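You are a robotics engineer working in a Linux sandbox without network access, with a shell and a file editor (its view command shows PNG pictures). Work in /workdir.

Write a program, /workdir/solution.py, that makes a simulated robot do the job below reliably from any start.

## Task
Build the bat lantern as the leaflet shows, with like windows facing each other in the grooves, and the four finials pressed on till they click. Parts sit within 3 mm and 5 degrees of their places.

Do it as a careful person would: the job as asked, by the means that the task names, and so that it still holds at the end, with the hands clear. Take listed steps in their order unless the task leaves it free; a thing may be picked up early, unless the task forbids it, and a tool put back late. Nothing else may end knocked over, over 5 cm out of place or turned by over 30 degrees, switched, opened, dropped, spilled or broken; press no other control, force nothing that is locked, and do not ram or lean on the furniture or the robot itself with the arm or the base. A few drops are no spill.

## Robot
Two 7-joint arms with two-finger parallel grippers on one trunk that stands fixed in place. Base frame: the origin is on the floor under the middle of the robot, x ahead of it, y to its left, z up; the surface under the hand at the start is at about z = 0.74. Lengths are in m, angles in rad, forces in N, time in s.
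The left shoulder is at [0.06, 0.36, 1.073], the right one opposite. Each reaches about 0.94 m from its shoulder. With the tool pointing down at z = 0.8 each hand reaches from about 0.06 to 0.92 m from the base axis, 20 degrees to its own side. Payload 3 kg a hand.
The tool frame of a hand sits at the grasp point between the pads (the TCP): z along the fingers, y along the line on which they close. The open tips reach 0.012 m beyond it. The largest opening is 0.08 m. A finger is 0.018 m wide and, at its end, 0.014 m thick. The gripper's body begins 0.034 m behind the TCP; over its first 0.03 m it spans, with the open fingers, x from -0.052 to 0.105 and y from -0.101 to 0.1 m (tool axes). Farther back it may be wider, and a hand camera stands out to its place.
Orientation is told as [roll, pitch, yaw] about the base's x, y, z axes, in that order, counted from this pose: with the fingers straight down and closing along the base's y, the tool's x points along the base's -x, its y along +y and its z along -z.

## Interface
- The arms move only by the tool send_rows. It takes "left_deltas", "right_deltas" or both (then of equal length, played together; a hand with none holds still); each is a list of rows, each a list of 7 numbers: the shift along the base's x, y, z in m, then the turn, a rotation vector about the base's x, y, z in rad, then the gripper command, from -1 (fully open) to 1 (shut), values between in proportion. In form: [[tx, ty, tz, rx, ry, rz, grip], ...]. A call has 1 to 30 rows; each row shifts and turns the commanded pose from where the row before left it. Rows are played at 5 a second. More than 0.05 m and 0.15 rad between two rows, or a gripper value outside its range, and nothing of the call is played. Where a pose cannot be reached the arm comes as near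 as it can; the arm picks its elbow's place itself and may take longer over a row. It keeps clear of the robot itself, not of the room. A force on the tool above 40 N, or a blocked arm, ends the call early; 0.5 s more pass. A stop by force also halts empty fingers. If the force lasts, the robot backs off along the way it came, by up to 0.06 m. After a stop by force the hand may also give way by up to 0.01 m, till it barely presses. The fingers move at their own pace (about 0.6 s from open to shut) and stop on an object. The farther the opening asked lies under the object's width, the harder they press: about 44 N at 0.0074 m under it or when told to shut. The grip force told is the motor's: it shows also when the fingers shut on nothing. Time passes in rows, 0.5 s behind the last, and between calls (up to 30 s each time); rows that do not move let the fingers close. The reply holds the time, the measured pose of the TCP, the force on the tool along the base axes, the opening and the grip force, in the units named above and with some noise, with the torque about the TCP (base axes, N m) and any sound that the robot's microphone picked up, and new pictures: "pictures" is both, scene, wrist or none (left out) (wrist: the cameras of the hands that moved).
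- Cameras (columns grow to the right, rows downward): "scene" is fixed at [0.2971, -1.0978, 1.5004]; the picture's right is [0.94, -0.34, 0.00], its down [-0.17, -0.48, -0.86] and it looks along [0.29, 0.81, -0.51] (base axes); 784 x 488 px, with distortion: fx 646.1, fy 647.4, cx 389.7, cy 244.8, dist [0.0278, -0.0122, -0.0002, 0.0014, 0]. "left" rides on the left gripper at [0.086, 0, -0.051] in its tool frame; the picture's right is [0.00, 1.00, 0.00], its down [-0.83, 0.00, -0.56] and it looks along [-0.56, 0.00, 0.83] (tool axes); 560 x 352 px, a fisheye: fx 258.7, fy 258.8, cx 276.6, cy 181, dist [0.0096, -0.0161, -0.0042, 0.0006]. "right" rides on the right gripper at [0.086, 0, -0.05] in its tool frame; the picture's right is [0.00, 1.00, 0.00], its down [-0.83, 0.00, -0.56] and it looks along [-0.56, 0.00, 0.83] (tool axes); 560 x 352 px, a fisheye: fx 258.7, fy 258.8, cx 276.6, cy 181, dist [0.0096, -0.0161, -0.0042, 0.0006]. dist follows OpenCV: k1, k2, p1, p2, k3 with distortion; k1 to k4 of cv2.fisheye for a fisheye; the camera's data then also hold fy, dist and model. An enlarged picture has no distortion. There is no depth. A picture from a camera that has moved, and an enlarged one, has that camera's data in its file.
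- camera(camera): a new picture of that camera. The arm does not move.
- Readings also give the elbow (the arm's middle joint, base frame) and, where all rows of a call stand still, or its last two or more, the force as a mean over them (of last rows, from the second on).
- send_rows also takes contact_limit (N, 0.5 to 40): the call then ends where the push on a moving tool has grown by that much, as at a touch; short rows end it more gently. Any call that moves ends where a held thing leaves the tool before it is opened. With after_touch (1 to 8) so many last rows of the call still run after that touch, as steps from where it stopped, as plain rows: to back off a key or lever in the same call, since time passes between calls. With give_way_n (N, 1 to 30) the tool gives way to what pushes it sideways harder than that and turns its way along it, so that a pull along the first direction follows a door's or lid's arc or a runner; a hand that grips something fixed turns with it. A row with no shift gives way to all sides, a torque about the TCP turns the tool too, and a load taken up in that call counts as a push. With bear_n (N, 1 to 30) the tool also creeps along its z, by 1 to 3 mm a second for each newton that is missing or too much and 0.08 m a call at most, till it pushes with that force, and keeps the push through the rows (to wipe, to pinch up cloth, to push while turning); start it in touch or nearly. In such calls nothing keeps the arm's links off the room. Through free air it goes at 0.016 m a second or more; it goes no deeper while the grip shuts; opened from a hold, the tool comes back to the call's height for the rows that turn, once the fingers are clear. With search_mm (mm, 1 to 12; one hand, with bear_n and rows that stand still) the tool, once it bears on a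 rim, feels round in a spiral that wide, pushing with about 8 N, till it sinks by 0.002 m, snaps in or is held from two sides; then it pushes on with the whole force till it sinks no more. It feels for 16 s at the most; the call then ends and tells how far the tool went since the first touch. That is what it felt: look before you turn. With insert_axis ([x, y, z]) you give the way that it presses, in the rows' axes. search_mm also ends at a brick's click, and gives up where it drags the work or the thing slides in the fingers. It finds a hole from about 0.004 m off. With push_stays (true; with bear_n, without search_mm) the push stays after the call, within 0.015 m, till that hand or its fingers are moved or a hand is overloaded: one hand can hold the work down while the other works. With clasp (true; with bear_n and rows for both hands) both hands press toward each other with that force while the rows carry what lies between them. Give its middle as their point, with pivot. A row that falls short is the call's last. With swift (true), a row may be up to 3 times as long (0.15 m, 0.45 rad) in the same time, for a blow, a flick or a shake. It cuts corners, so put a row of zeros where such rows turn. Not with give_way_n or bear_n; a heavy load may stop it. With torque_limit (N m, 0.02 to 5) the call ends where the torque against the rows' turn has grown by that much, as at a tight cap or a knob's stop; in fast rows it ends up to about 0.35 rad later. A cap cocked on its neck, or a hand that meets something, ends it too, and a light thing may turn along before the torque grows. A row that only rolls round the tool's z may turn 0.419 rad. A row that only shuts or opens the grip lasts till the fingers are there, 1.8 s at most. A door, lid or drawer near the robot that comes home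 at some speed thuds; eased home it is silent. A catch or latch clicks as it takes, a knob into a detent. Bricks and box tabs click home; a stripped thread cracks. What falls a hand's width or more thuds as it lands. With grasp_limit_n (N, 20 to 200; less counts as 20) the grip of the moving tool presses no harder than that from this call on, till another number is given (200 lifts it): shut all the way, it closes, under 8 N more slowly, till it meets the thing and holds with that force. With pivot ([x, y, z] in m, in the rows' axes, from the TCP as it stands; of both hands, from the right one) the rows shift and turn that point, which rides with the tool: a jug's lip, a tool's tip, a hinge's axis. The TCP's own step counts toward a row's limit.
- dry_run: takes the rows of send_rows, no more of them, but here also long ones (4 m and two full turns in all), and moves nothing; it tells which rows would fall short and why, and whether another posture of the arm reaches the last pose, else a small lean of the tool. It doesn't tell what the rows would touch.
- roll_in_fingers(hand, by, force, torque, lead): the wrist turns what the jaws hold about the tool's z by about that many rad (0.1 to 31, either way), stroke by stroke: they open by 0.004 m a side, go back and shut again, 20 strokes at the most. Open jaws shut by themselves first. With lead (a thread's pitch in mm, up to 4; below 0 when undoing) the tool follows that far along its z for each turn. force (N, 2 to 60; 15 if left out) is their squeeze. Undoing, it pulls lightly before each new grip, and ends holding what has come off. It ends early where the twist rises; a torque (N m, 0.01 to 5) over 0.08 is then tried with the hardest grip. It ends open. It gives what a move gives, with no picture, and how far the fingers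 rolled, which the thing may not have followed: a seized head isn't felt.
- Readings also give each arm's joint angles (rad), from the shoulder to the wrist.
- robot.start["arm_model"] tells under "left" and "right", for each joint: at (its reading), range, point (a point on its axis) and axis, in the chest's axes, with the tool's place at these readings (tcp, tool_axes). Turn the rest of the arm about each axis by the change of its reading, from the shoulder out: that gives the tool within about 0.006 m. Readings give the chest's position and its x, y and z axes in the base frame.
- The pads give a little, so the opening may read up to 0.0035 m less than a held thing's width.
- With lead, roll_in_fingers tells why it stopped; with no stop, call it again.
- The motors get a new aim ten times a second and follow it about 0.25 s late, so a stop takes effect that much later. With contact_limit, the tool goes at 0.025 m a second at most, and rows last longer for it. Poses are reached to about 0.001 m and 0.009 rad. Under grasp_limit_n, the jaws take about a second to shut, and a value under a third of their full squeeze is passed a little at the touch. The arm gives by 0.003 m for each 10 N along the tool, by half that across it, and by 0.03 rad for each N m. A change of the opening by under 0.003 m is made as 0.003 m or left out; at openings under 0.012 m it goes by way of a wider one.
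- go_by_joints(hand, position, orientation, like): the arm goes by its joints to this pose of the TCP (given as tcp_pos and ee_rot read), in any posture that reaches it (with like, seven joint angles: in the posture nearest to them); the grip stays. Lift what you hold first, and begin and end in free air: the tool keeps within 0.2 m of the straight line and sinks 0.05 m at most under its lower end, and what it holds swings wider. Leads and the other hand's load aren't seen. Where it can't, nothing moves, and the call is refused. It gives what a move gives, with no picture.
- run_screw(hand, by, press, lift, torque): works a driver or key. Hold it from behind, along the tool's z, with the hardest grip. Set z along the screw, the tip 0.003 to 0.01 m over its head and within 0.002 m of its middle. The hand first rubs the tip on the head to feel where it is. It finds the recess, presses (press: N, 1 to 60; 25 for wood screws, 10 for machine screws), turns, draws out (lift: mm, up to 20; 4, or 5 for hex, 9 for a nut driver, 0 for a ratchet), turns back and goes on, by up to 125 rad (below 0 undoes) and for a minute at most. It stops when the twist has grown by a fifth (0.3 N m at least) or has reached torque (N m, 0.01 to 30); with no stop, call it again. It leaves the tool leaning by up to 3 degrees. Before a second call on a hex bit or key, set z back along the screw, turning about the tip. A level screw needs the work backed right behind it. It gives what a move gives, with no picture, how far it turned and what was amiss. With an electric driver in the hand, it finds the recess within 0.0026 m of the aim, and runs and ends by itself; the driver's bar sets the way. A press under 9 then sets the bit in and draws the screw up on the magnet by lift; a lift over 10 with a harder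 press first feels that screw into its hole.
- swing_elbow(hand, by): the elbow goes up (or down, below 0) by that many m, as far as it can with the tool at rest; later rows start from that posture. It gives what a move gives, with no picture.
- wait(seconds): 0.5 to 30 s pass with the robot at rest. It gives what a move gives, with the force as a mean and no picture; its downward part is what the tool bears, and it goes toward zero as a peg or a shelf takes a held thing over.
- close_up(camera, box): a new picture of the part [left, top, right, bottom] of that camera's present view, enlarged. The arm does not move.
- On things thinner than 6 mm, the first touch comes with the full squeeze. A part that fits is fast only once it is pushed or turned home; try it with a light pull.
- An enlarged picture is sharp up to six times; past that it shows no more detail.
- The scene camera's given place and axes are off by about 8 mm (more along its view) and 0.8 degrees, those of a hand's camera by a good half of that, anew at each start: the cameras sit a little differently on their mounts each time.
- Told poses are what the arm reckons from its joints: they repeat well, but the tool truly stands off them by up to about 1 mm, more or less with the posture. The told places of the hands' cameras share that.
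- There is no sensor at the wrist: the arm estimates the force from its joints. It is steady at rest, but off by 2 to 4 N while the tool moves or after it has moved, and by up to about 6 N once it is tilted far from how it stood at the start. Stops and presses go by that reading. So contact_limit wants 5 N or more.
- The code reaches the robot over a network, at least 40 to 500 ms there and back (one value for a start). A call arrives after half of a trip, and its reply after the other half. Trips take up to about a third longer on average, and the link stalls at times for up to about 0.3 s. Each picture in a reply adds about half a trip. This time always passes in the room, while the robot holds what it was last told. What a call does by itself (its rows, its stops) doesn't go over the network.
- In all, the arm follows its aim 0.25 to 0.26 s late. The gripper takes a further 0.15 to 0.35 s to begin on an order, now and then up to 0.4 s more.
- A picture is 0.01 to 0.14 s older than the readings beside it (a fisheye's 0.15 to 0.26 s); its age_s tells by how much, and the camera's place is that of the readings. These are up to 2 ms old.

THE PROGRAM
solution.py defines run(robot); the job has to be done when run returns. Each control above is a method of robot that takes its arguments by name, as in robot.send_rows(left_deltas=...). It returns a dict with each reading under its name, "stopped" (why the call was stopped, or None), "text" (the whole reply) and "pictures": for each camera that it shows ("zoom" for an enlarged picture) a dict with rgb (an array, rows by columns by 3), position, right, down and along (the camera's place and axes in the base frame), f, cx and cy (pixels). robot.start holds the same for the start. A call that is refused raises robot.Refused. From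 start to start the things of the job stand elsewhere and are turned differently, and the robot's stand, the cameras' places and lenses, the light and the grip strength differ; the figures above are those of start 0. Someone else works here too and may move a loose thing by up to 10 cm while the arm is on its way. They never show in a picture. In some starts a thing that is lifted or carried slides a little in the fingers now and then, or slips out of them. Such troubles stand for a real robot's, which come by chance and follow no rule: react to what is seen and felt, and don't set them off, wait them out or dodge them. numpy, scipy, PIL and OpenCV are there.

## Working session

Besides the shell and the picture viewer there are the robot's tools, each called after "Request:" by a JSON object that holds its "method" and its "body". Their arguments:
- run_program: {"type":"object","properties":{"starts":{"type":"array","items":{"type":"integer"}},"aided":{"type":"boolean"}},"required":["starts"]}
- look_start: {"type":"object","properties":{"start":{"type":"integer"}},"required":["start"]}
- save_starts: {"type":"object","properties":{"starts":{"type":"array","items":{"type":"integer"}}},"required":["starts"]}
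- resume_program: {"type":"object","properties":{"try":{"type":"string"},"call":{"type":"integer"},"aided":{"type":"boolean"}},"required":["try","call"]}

Start 0 reads:
clock: 0.0
left_tcp_pos: [0.492, 0.2638, 1.0428]
left_ee_rot: [0.002, 0.002, 0.0]
left_wrist_force: [0.0, 0.0, 0.0]
left_torque: [0.0, 0.0, 0.0]
left_opening: 0.0799
left_finger_force: 0.0
left_joint angles: [0.101, -0.281, 0.115, 2.452, 0.037, 0.972, 0.19]
left_elbow: [0.0502, 0.3521, 1.3989]
right_tcp_pos: [0.5311, -0.182, 0.9987]
right_ee_rot: [0.0, 0.0, 0.0]
right_wrist_force: [0.0, 0.0, 0.0]
right_torque: [0.0, 0.0, 0.0]
right_opening: 0.0799
right_finger_force: 0.1
right_joint angles: [0.284, -0.04, 0.075, 2.316, 0.003, 0.866, 0.358]
right_elbow: [0.1251, -0.3341, 1.392]
chest position: [0.0001, 0.0001, 1.0729]
chest axes: [[1.0, 0.0004, 0.0], [-0.0004, 1.0, 0.0], [0.0, 0.0, 1.0]]
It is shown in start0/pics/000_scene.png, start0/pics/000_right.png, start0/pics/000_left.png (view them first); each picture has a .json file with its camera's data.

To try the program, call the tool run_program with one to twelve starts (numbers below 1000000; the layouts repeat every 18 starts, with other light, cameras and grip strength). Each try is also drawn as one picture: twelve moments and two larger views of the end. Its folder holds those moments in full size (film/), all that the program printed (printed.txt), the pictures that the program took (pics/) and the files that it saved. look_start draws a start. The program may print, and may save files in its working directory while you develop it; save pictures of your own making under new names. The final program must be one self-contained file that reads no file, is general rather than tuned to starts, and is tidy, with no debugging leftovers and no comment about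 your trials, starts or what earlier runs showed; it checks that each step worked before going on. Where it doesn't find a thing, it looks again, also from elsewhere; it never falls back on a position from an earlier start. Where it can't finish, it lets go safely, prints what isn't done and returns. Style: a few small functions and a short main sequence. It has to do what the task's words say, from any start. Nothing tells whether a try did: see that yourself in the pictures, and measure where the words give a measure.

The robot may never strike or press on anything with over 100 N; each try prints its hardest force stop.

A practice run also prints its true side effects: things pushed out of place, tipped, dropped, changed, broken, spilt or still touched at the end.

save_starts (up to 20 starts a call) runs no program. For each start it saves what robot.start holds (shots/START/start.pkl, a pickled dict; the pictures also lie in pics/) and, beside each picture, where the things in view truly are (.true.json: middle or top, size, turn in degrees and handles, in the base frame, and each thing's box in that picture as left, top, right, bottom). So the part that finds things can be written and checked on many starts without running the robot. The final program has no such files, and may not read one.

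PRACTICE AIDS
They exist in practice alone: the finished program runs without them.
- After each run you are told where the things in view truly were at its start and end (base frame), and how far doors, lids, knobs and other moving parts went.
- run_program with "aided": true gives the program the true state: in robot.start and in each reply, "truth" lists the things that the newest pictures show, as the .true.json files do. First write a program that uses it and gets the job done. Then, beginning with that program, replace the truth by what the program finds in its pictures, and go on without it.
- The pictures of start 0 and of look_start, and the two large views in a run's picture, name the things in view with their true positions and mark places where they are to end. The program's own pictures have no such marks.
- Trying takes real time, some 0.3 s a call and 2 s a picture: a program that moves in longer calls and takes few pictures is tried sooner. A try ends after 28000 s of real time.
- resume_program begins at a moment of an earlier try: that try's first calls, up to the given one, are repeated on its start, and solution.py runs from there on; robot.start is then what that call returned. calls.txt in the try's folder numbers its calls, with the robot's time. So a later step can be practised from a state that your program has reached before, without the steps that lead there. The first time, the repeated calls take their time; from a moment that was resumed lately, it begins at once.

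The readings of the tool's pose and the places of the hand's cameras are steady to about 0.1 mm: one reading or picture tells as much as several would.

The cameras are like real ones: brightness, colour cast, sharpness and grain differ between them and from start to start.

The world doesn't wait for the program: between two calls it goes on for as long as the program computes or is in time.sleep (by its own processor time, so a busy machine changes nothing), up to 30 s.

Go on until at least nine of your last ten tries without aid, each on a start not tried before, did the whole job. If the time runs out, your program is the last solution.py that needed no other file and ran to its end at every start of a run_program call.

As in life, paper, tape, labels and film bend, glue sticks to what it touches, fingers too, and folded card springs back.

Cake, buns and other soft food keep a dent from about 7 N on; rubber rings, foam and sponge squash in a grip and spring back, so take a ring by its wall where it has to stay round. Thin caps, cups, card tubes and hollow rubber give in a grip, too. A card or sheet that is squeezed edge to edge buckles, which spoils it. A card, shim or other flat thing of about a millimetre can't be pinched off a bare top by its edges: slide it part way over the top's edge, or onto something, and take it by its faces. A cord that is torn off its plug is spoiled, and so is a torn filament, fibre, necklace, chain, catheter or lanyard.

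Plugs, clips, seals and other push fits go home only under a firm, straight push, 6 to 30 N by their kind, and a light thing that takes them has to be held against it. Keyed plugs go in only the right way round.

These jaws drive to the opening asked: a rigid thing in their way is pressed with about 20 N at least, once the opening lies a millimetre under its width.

```bash
cd /workdir; ls -laR . | head -50; cat start0/pics/*.json; nproc; free -g; python3 -c "import cv2, numpy, scipy; print(cv2.__version__, numpy.__version__, scipy.__version__)"
```

```text
.:
total 16
drwxr-xr-x  4 agent agent 4096 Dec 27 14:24 .
drwxr-xr-x 22 root  root  4096 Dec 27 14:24 ..
drwxr-xr-x  2 agent agent 4096 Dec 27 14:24 pics
drwxr-xr-x  3 agent agent 4096 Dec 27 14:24 start0

./pics:
total 8
drwxr-xr-x 2 agent agent 4096 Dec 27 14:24 .
drwxr-xr-x 4 agent agent 4096 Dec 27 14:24 ..

./start0:
total 12
drwxr-xr-x 3 agent agent 4096 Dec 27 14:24 .
drwxr-xr-x 4 agent agent 4096 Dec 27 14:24 ..
drwxr-xr-x 2 agent agent 4096 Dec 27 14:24 pics

./start0/pics:
total 1212
drwxr-xr-x 2 agent agent   4096 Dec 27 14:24 .
drwxr-xr-x 3 agent agent   4096 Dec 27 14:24 ..
-rw-r--r-- 1 agent agent    271 Jan  1  1970 000_left.json
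-rw-r--r-- 1 agent agent 325334 Jan  1  1970 000_left.png
-rw-r--r-- 1 agent agent    272 Jan  1  1970 000_right.json
-rw-r--r-- 1 agent agent 296407 Jan  1  1970 000_right.png
-rw-r--r-- 1 agent agent    277 Jan  1  1970 000_scene.json
-rw-r--r-- 1 agent agent 591748 Jan  1  1970 000_scene.png
{"position": [0.406, 0.2635, 1.0938], "right": [0.0002, 1.0, 0.0024], "down": [0.8289, -0.0015, 0.5595], "along": [0.5595, 0.0018, -0.8289], "f": 258.7, "cx": 276.6, "cy": 181.0, "fy": 258.8, "dist": [0.0096, -0.0161, -0.0042, 0.0006], "model": "fisheye", "age_s": 0.238}{"position": [0.4452, -0.183, 1.0506], "right": [-0.0011, 1.0, 0.0007], "down": [0.8275, 0.0005, 0.5615], "along": [0.5615, 0.0011, -0.8275], "f": 258.7, "cx": 276.6, "cy": 181.0, "fy": 258.8, "dist": [0.0096, -0.0161, -0.0042, 0.0006], "model": "fisheye", "age_s": 0.243}{"position": [0.2971, -1.0978, 1.5004], "right": [0.9402, -0.3407, 0.0], "down": [-0.1729, -0.477, -0.8617], "along": [0.2936, 0.8102, -0.5074], "f": 646.1, "cx": 389.7, "cy": 244.8, "fy": 647.4, "dist": [0.0278, -0.0122, -0.0002, 0.0014, 0], "model": "radial", "age_s": 0.081}2
               total        used        free      shared  buff/cache   available
Mem:               3           0           3           0           0           3
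Swap:              0           0           0
4.12.0 2.3.5 1.16.1
```

View /workdir/start0/pics/000_scene.png

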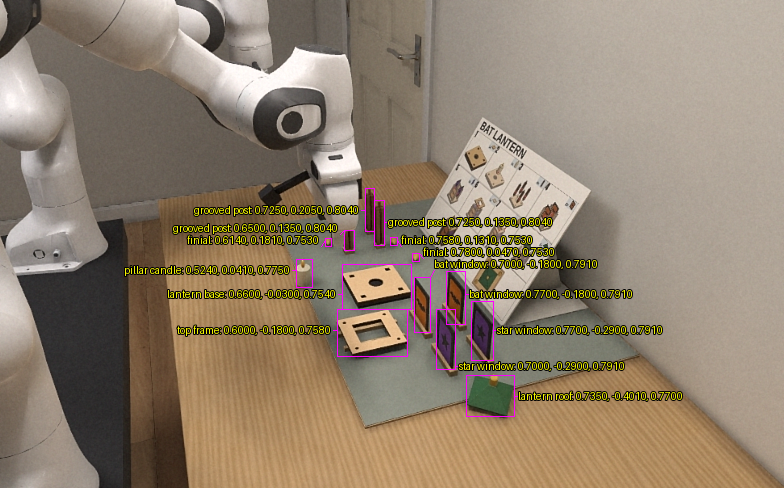

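View /workdir/start0/pics/000_right.png

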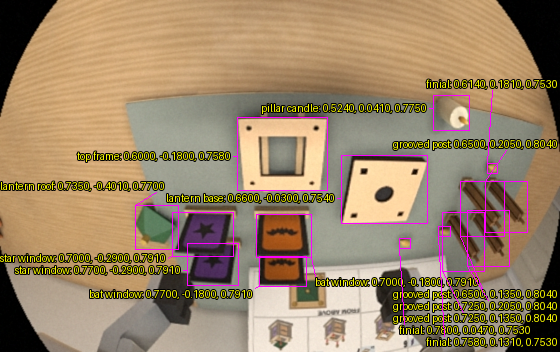

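View /workdir/start0/pics/000_left.png

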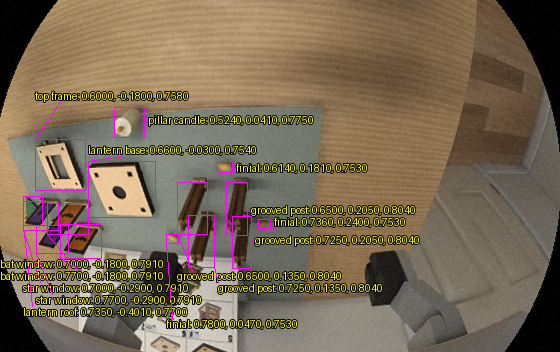

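Request:
{"method": "save_starts", "body": {"starts": [0,1,2,3,4,5,6,7,8,9,10,11,12,13,14,15,16,17]}}

```text
shots/0: start.pkl, pics/000_scene.true.json, pics/000_right.true.json, pics/000_left.true.json
shots/1: start.pkl, pics/000_scene.true.json, pics/000_right.true.json, pics/000_left.true.json
shots/2: start.pkl, pics/000_scene.true.json, pics/000_right.true.json, pics/000_left.true.json
shots/3: start.pkl, pics/000_scene.true.json, pics/000_right.true.json, pics/000_left.true.json
shots/4: start.pkl, pics/000_scene.true.json, pics/000_right.true.json, pics/000_left.true.json
shots/5: start.pkl, pics/000_scene.true.json, pics/000_right.true.json, pics/000_left.true.json
shots/6: start.pkl, pics/000_scene.true.json, pics/000_right.true.json, pics/000_left.true.json
shots/7: start.pkl, pics/000_scene.true.json, pics/000_right.true.json, pics/000_left.true.json
shots/8: start.pkl, pics/000_scene.true.json, pics/000_right.true.json, pics/000_left.true.json
shots/9: start.pkl, pics/000_scene.true.json, pics/000_right.true.json, pics/000_left.true.json
shots/10: start.pkl, pics/000_scene.true.json, pics/000_right.true.json, pics/000_left.true.json
shots/11: start.pkl, pics/000_scene.true.json, pics/000_right.true.json, pics/000_left.true.json
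shots/12: start.pkl, pics/000_scene.true.json, pics/000_right.true.json, pics/000_left.true.json
shots/13: start.pkl, pics/000_scene.true.json, pics/000_right.true.json, pics/000_left.true.json
shots/14: start.pkl, pics/000_scene.true.json, pics/000_right.true.json, pics/000_left.true.json
shots/15: start.pkl, pics/000_scene.true.json, pics/000_right.true.json, pics/000_left.true.json
shots/16: start.pkl, pics/000_scene.true.json, pics/000_right.true.json, pics/000_left.true.json
shots/17: start.pkl, pics/000_scene.true.json, pics/000_right.true.json, pics/000_left.true.json
```

```bash
cd /workdir; cat > solution.py <<'EOF'
import numpy as np
from PIL import Image
def run(robot):
    print(robot.start.keys())
    print(robot.start['text'])
    print(robot.start.get('truth'))
    print(robot.start['arm_model'])
    for i,b in enumerate([[420,110,600,230],[420,190,600,320],[320,250,450,370],[400,260,530,420],[290,180,430,290]]):
        r=robot.close_up(camera='scene',box=b)
        print(r['text'])
        print({k:(v if k!='rgb' else v.shape) for k,v in r['pictures']['zoom'].items()})
EOF
```

```text
(no output)
```

Request:
{"method": "run_program", "body": {"starts": [0], "aided": true}}

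```text
start 0: the program ran to its end; ended at 3 s after 5 calls; force stops 0; side effects: none; picture: runs/002_start0/film.png
truly, at the start (base frame, m): lantern base middle [0.66, -0.03, 0.754], turned -90.0 degrees; pillar candle middle [0.524, 0.041, 0.775], turned -52.0 degrees; grooved post middle [0.65, 0.205, 0.804], turned -90.0 degrees; bat window middle [0.7, -0.18, 0.791], turned -90.0 degrees; grooved post middle [0.65, 0.135, 0.804], turned -90.0 degrees; bat window middle [0.77, -0.18, 0.791], turned -90.0 degrees; grooved post middle [0.725, 0.205, 0.804], turned -90.0 degrees; star window middle [0.7, -0.29, 0.791], turned -90.0 degrees; grooved post middle [0.725, 0.135, 0.804], turned -90.0 degrees; star window middle [0.77, -0.29, 0.791], turned -90.0 degrees; top frame middle [0.6, -0.18, 0.758], turned -90.0 degrees; lantern roof middle [0.735, -0.401, 0.77], turned -38.0 degrees; finial middle [0.736, 0.24, 0.753], turned 7.0 degrees; finial middle [0.78, 0.047, 0.753], turned -26.0 degrees; finial middle [0.758, 0.131, 0.753], turned -10.0 degrees; finial middle [0.614, 0.181, 0.753], turned -15.0 degrees
truly, at the end (base frame, m): lantern base middle [0.66, -0.03, 0.754], turned -90.0 degrees; pillar candle middle [0.524, 0.041, 0.775], turned -52.0 degrees; grooved post middle [0.65, 0.205, 0.804], turned -90.0 degrees; bat window middle [0.7, -0.18, 0.791], turned -90.0 degrees; grooved post middle [0.65, 0.135, 0.804], turned -90.0 degrees; bat window middle [0.77, -0.18, 0.791], turned -90.0 degrees; grooved post middle [0.725, 0.205, 0.804], turned -90.0 degrees; star window middle [0.7, -0.29, 0.791], turned -90.0 degrees; grooved post middle [0.725, 0.135, 0.804], turned -90.0 degrees; star window middle [0.77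, -0.29, 0.791], turned -90.0 degrees; top frame middle [0.6, -0.18, 0.758], turned -90.0 degrees; lantern roof middle [0.735, -0.401, 0.77], turned -38.0 degrees; finial middle [0.736, 0.24, 0.753], turned 7.0 degrees; finial middle [0.78, 0.047, 0.753], turned -26.0 degrees; finial middle [0.758, 0.131, 0.753], turned -10.0 degrees; finial middle [0.614, 0.181, 0.753], turned -15.0 degrees
0]], 'slides': [False, False, False, False, False, False, False], 'tcp': [0.4921, 0.2635, -0.0302], 'tool_axes': [[-1.0, 0.0012, 0.0022], [0.0012, 1.0, 0.0017], [-0.0022, 0.0017, -1.0]]}, 'right': {'at': [0.28501, -0.04032, 0.07557, 2.31675, 0.00401, 0.86481, 0.35762], 'range': [[-2.86234, 2.86234], [-1.72788, 1.72788], [-2.86234, 2.86234], [0.10472, 3.03687], [-2.86234, 2.86234], [-0.57596, 3.12414], [-3.64774, 2.07694]], 'point': [[0.06, -0.36, 0.0], [0.06, -0.36, 0.0], [0.0478, -0.3636, 0.3157], [0.1249, -0.3345, 0.3191], [0.4486, -0.2131, 0.1328], [0.4486, -0.2131, 0.1328], [0.5311, -0.1822, 0.0258]], 'axis': [[0.0, 0.0, 1.0], [-0.2812, 0.9597, 0.0], [-0.0387, -0.0113, 0.9992], [-0.3527, 0.9357, -0.003], [0.7129, 0.2666, -0.6486], [-0.3503, 0.9366, 0.0], [0.0002, 0.0, -1.0]], 'slides': [False, False, False, False, False, False, False], 'tcp': [0.5311, -0.1822, -0.0742], 'tool_axes': [[-1.0, -0.0003, -0.0002], [-0.0004, 1.0, 0.0], [0.0002, 0.0, -1.0]]}}
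4.08 times; it has an f, cx and cy of its own
{'position': array([ 0.2971, -1.0978,  1.5004]), 'right': array([ 0.9402, -0.3407,  0.    ]), 'down': array([-0.1729, -0.477 , -0.8617]), 'along': array([ 0.2936,  0.8102, -0.5074]), 'f': 2637.7, 'cx': -97.3, 'cy': 548.4, 'age_s': 0.111, 'rgb': (488, 784, 3)}
3.77 times; it has an f, cx and cy of its own
{'position': array([ 0.2971, -1.0978,  1.5004]), 'right': array([ 0.9402, -0.3407,  0.    ]), 'down': array([-0.1729, -0.477 , -0.8617]), 'along': array([ 0.2936,  0.8102, -0.5074]), 'f': 2434.7, 'cx': -59.6, 'cy': 205.8, 'age_s': 0.086, 'rgb': (488, 784, 3)}
4.08 times; it has an f, cx and cy of its own
{'position': array([ 0.2971, -1.0978,  1.5004]), 'right': array([ 0.9402, -0.3407,  0.    ]), 'down': array([-0.1729, -0.477 , -0.8617]), 'along': array([ 0.2936,  0.8102, -0.5074]), 'f': 2636.0, 'cx': 411.1, 'cy': -21.1, 'age_s': 0.06, 'rgb': (488, 784, 3)}
3.06 times; it has an f, cx and cy of its own
{'position': array([ 0.2971, -1.0978,  1.5004]), 'right': array([ 0.9402, -0.3407,  0.    ]), 'down': array([-0.1729, -0.477 , -0.8617]), 'along': array([ 0.2936,  0.8102, -0.5074]), 'f': 1980.0, 'cx': 161.8, 'cy': -46.4, 'age_s': 0.101, 'rgb': (488, 784, 3)}
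4.45 times; it has an f, cx and cy of its own
{'position': array([ 0.2971, -1.0978,  1.5004]), 'right': array([ 0.9402, -0.3407,  0.    ]), 'down': array([-0.1729, -0.477 , -0.8617]), 'along': array([ 0.2936,  0.8102, -0.5074]), 'f': 2873.5, 'cx': 524.0, 'cy': 287.6, 'age_s': 0.095, 'rgb': (488, 784, 3)}
```

```bash
cd /workdir; ls -R runs; head -c 5000 runs/002_start0/printed.txt; echo; cat shots/0/pics/000_scene.true.json | head -c 3000; cat runs/002_start0/calls.txt
```

```text
runs:
002_start0

runs/002_start0:
calls.txt
film
film.png
pics
printed.txt
solution.py

runs/002_start0/film:
00_0s.png
01_0s.png
02_0s.png
03_0s.png
04_0s.png
05_0s.png
06_3s.png
07_3s.png
08_3s.png
09_3s.png
10_3s.png
11_3s.png

runs/002_start0/pics:
000_left.json
000_left.png
000_right.json
000_right.png
000_scene.json
000_scene.png
001_zoom.json
001_zoom.png
002_zoom.json
002_zoom.png
003_zoom.json
003_zoom.png
004_zoom.json
004_zoom.png
005_zoom.json
005_zoom.png
dict_keys(['stopped', 'text', 'clock', 'left_tcp_pos', 'left_ee_rot', 'left_wrist_force', 'left_torque', 'left_opening', 'left_finger_force', 'left_joint angles', 'left_elbow', 'right_tcp_pos', 'right_ee_rot', 'right_wrist_force', 'right_torque', 'right_opening', 'right_finger_force', 'right_joint angles', 'right_elbow', 'chest position', 'chest axes', 'truth', 'pictures', 'arm_model'])
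clock: 0.0
left_tcp_pos: [0.492, 0.2638, 1.0428]
left_ee_rot: [0.002, 0.002, 0.0]
left_wrist_force: [0.0, 0.0, 0.0]
left_torque: [0.0, 0.0, 0.0]
left_opening: 0.0799
left_finger_force: 0.0
left_joint angles: [0.101, -0.281, 0.115, 2.452, 0.037, 0.972, 0.19]
left_elbow: [0.0502, 0.3521, 1.3989]
right_tcp_pos: [0.5311, -0.182, 0.9987]
right_ee_rot: [0.0, 0.0, 0.0]
right_wrist_force: [0.0, 0.0, 0.0]
right_torque: [0.0, 0.0, 0.0]
right_opening: 0.0799
right_finger_force: 0.1
right_joint angles: [0.284, -0.04, 0.075, 2.316, 0.003, 0.866, 0.358]
right_elbow: [0.1251, -0.3341, 1.392]
chest position: [0.0001, 0.0001, 1.0729]
chest axes: [[1.0, 0.0004, 0.0], [-0.0004, 1.0, 0.0], [0.0, 0.0, 1.0]]
[{'name': 'lantern base', 'centre': [0.66, -0.03, 0.754], 'size': [0.112, 0.112, 0.016], 'yaw': -90.0, 'tilt': 0, 'foot_top_z': [0.746, 0.762]}, {'name': 'pillar candle', 'centre': [0.524, 0.041, 0.775], 'size': [0.03, 0.03, 0.059], 'yaw': -52.0, 'tilt': 0, 'foot_top_z': [0.746, 0.805]}, {'name': 'grooved post', 'centre': [0.65, 0.205, 0.804], 'size': [0.018, 0.018, 0.116], 'yaw': -90.0, 'tilt': 0, 'foot_top_z': [0.746, 0.862]}, {'name': 'bat window', 'centre': [0.7, -0.18, 0.791], 'size': [0.069, 0.003, 0.09], 'yaw': -90.0, 'tilt': 0, 'foot_top_z': [0.746, 0.836]}, {'name': 'grooved post', 'centre': [0.65, 0.135, 0.804], 'size': [0.018, 0.018, 0.116], 'yaw': -90.0, 'tilt': 0, 'foot_top_z': [0.746, 0.862]}, {'name': 'bat window', 'centre': [0.77, -0.18, 0.791], 'size': [0.069, 0.003, 0.09], 'yaw': -90.0, 'tilt': 0, 'foot_top_z': [0.746, 0.836]}, {'name': 'grooved post', 'centre': [0.725, 0.205, 0.804], 'size': [0.018, 0.018, 0.116], 'yaw': -90.0, 'tilt': 0, 'foot_top_z': [0.746, 0.862]}, {'name': 'star window', 'centre': [0.7, -0.29, 0.791], 'size': [0.069, 0.003, 0.09], 'yaw': -90.0, 'tilt':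 0, 'foot_top_z': [0.746, 0.836]}, {'name': 'grooved post', 'centre': [0.725, 0.135, 0.804], 'size': [0.018, 0.018, 0.116], 'yaw': -90.0, 'tilt': 0, 'foot_top_z': [0.746, 0.862]}, {'name': 'star window', 'centre': [0.77, -0.29, 0.791], 'size': [0.069, 0.003, 0.09], 'yaw': -90.0, 'tilt': 0, 'foot_top_z': [0.746, 0.836]}, {'name': 'top frame', 'centre': [0.6, -0.18, 0.758], 'size': [0.104, 0.104, 0.006], 'yaw': -90.0, 'tilt': 0, 'foot_top_z': [0.755, 0.761]}, {'name': 'lantern roof', 'centre': [0.735, -0.401, 0.77], 'size': [0.066, 0.066, 0.051], 'yaw': -38.0, 'tilt': 7, 'foot_top_z': [0.739, 0.801]}, {'name': 'finial', 'centre': [0.736, 0.24, 0.753], 'size': [0.015, 0.015, 0.022], 'yaw': 7.0, 'tilt': 90, 'foot_top_z': [0.744, 0.762]}, {'name': 'finial', 'centre': [0.78, 0.047, 0.753], 'size': [0.015, 0.015, 0.022], 'yaw': -26.0, 'tilt': 90, 'foot_top_z': [0.744, 0.762]}, {'name': 'finial', 'centre': [0.758, 0.131, 0.753], 'size': [0.015, 0.015, 0.022], 'yaw': -10.0, 'tilt': 90, 'foot_top_z': [0.744, 0.762]}, {'name': 'finial', 'centre': [0.614, 0.181, 0.753], 'size': [0.015, 0.015, 0.022], 'yaw': -15.0, 'tilt': 90, 'foot_top_z': [0.744, 0.762]}]
{'left': {'at': [0.10158, -0.28152, 0.11449, 2.45236, 0.037, 0.9718, 0.18954], 'range': [[-2.86234, 2.86234], [-1.72788, 1.72788], [-2.86234, 2.86234], [0.10472, 3.03687], [-2.86234, 2.86234], [-0.57596, 3.12414], [-3.64774, 2.07694]], 'point': [[0.06, 0.36, 0.0], [0.06, 0.36, 0.0], [-0.0274, 0.3689, 0.3036], [0.05, 0.3515, 0.3263], [0.4061, 0.2799, 0.177], [0.4061, 0.2799, 0.177], [0.4923, 0.2634, 0.0698]], 'axis': [[0.0, 0.0, -1.0], [0.1014, 0.9948, 0.0], [0.2765, -0.0282, -0.9606], [0.21, 0.9772, 0.0318], [-0.8097, 0.1556, 0.5658], [0.1895, 0.9819, 0.0012], [0.0022, -0.0017, 1.0]], 'slides': [False, False, False, False, False,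 False, False], 'tcp': [0.4921, 0.2635, -0.0302], 'tool_axes': [[-1.0, 0.0012, 0.0022], [0.0012, 1.0, 0.0017], [-0.0022, 0.0017, -1.0]]}, 'right': {'at': [0.28501, -0.04032, 0.07557, 2.31675, 0.00401, 0.86481, 0.35762], 'range': [[-2.86234, 2.86234], [-1.72788, 1.72788], [-2.86234, 2.86234], [0.10472, 3.03687], [-2.86234, 2.86234], [-0.57596, 3.12414], [-3.64774, 2.07694]], 'point': [[0.06, -0.36, 0.0], [0.06, -0.36, 0.0], [0.0478, -0.3636, 0.3157], [0.1249, -0.3345, 0.3191], [0.4486, -0.2131, 0.1328], [0.4486, -0.2131, 0.1328], [0.5311, -0.1822, 0.0258]], 'axis': [[0.0, 0.0, 1.0], [-0.2812, 0.9597, 0.0], [-0.0387, -0.0113, 0.9992], [-0.3527, 0.9357, -0.003], [0.7129, 0.2666, -0.6486], [-0.3503, 0.9366, 0.0], [0.0002, 0.0, -1.0]], 'slides': [False, False, False, False, False, False, False], 'tcp': [0.5311, -0.1822, -0.0742], 'tool_axes': [[-1.0, -0.0003, -0.0002], [-0.0004, 1.0, 0.0], [0.0002, 0.0, -1.0]]}}
4.08 times; it has an f, cx and cy of its own
{'position': array([ 0.2971, -1.0978, 
{"time_s": 0.0, "things": [{"name": "lantern base", "centre": [0.66, -0.03, 0.754], "size": [0.112, 0.112, 0.016], "yaw": -90.0, "tilt": 0, "foot_top_z": [0.746, 0.762], "box": [342, 264, 411, 309]}, {"name": "pillar candle", "centre": [0.524, 0.041, 0.775], "size": [0.03, 0.03, 0.059], "yaw": -52.0, "tilt": 0, "foot_top_z": [0.746, 0.805], "box": [296, 259, 312, 287]}, {"name": "grooved post", "centre": [0.65, 0.205, 0.804], "size": [0.018, 0.018, 0.116], "yaw": -90.0, "tilt": 0, "foot_top_z": [0.746, 0.862]}, {"name": "bat window", "centre": [0.7, -0.18, 0.791], "size": [0.069, 0.003, 0.09], "yaw": -90.0, "tilt": 0, "foot_top_z": [0.746, 0.836], "box": [414, 277, 430, 332]}, {"name": "grooved post", "centre": [0.65, 0.135, 0.804], "size": [0.018, 0.018, 0.116], "yaw": -90.0, "tilt":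 0, "foot_top_z": [0.746, 0.862], "box": [344, 230, 354, 250]}, {"name": "bat window", "centre": [0.77, -0.18, 0.791], "size": [0.069, 0.003, 0.09], "yaw": -90.0, "tilt": 0, "foot_top_z": [0.746, 0.836], "box": [446, 271, 465, 324]}, {"name": "grooved post", "centre": [0.725, 0.205, 0.804], "size": [0.018, 0.018, 0.116], "yaw": -90.0, "tilt": 0, "foot_top_z": [0.746, 0.862], "box": [365, 188, 374, 231]}, {"name": "star window", "centre": [0.7, -0.29, 0.791], "size": [0.069, 0.003, 0.09], "yaw": -90.0, "tilt": 0, "foot_top_z": [0.746, 0.836], "box": [436, 309, 455, 369]}, {"name": "grooved post", "centre": [0.725, 0.135, 0.804], "size": [0.018, 0.018, 0.116], "yaw": -90.0, "tilt": 0, "foot_top_z": [0.746, 0.862], "box": [374, 200, 384, 245]}, {"name": "star window", "centre": [0.77, -0.29, 0.791], "size": [0.069, 0.003, 0.09], "yaw": -90.0, "tilt": 0, "foot_top_z": [0.746, 0.836], "box": [471, 301, 493, 360]}, {"name": "top frame", "centre": [0.6, -0.18, 0.758], "size": [0.104, 0.104, 0.006], "yaw": -90.0, "tilt": 0, "foot_top_z": [0.755, 0.761], "box": [337, 309, 407, 356]}, {"name": "lantern roof", "centre": [0.735, -0.401, 0.77], "size": [0.066, 0.066, 0.051], "yaw": -38.0, "tilt": 7, "foot_top_z": [0.739, 0.801], "box": [466, 375, 514, 416]}, {"name": "finial", "centre": [0.736, 0.24, 0.753], "size": [0.015, 0.015, 0.022], "yaw": 7.0, "tilt": 90, "foot_top_z": [0.744, 0.762]}, {"name": "finial", "centre": [0.78, 0.047, 0.753], "size": [0.015, 0.015, 0.022], "yaw": -26.0, "tilt": 90, "foot_top_z": [0.744, 0.762], "box": [412, 253, 419, 261]}, {"name": "finial", "centre": [0.758, 0.131, 0.753], "size": [0.015, 0.015, 0.022], "yaw": -10.0, "tilt": 90, "foot_top_z": [0.744, 0.762], "box": [390, 237, 397, 245]}, {"name": "finial", "centre": [0.614, 0.181, 0.753], "size": [0.015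, 0.015, 0.022], "yaw": -15.0, "tilt": 90, "foot_top_z": [0.744, 0.762], "box": [325, 238, 331, 246]}]}1 0.2 s close_up
2 0.9 s close_up
3 1.5 s close_up
4 2.1 s close_up
5 2.8 s close_up
```

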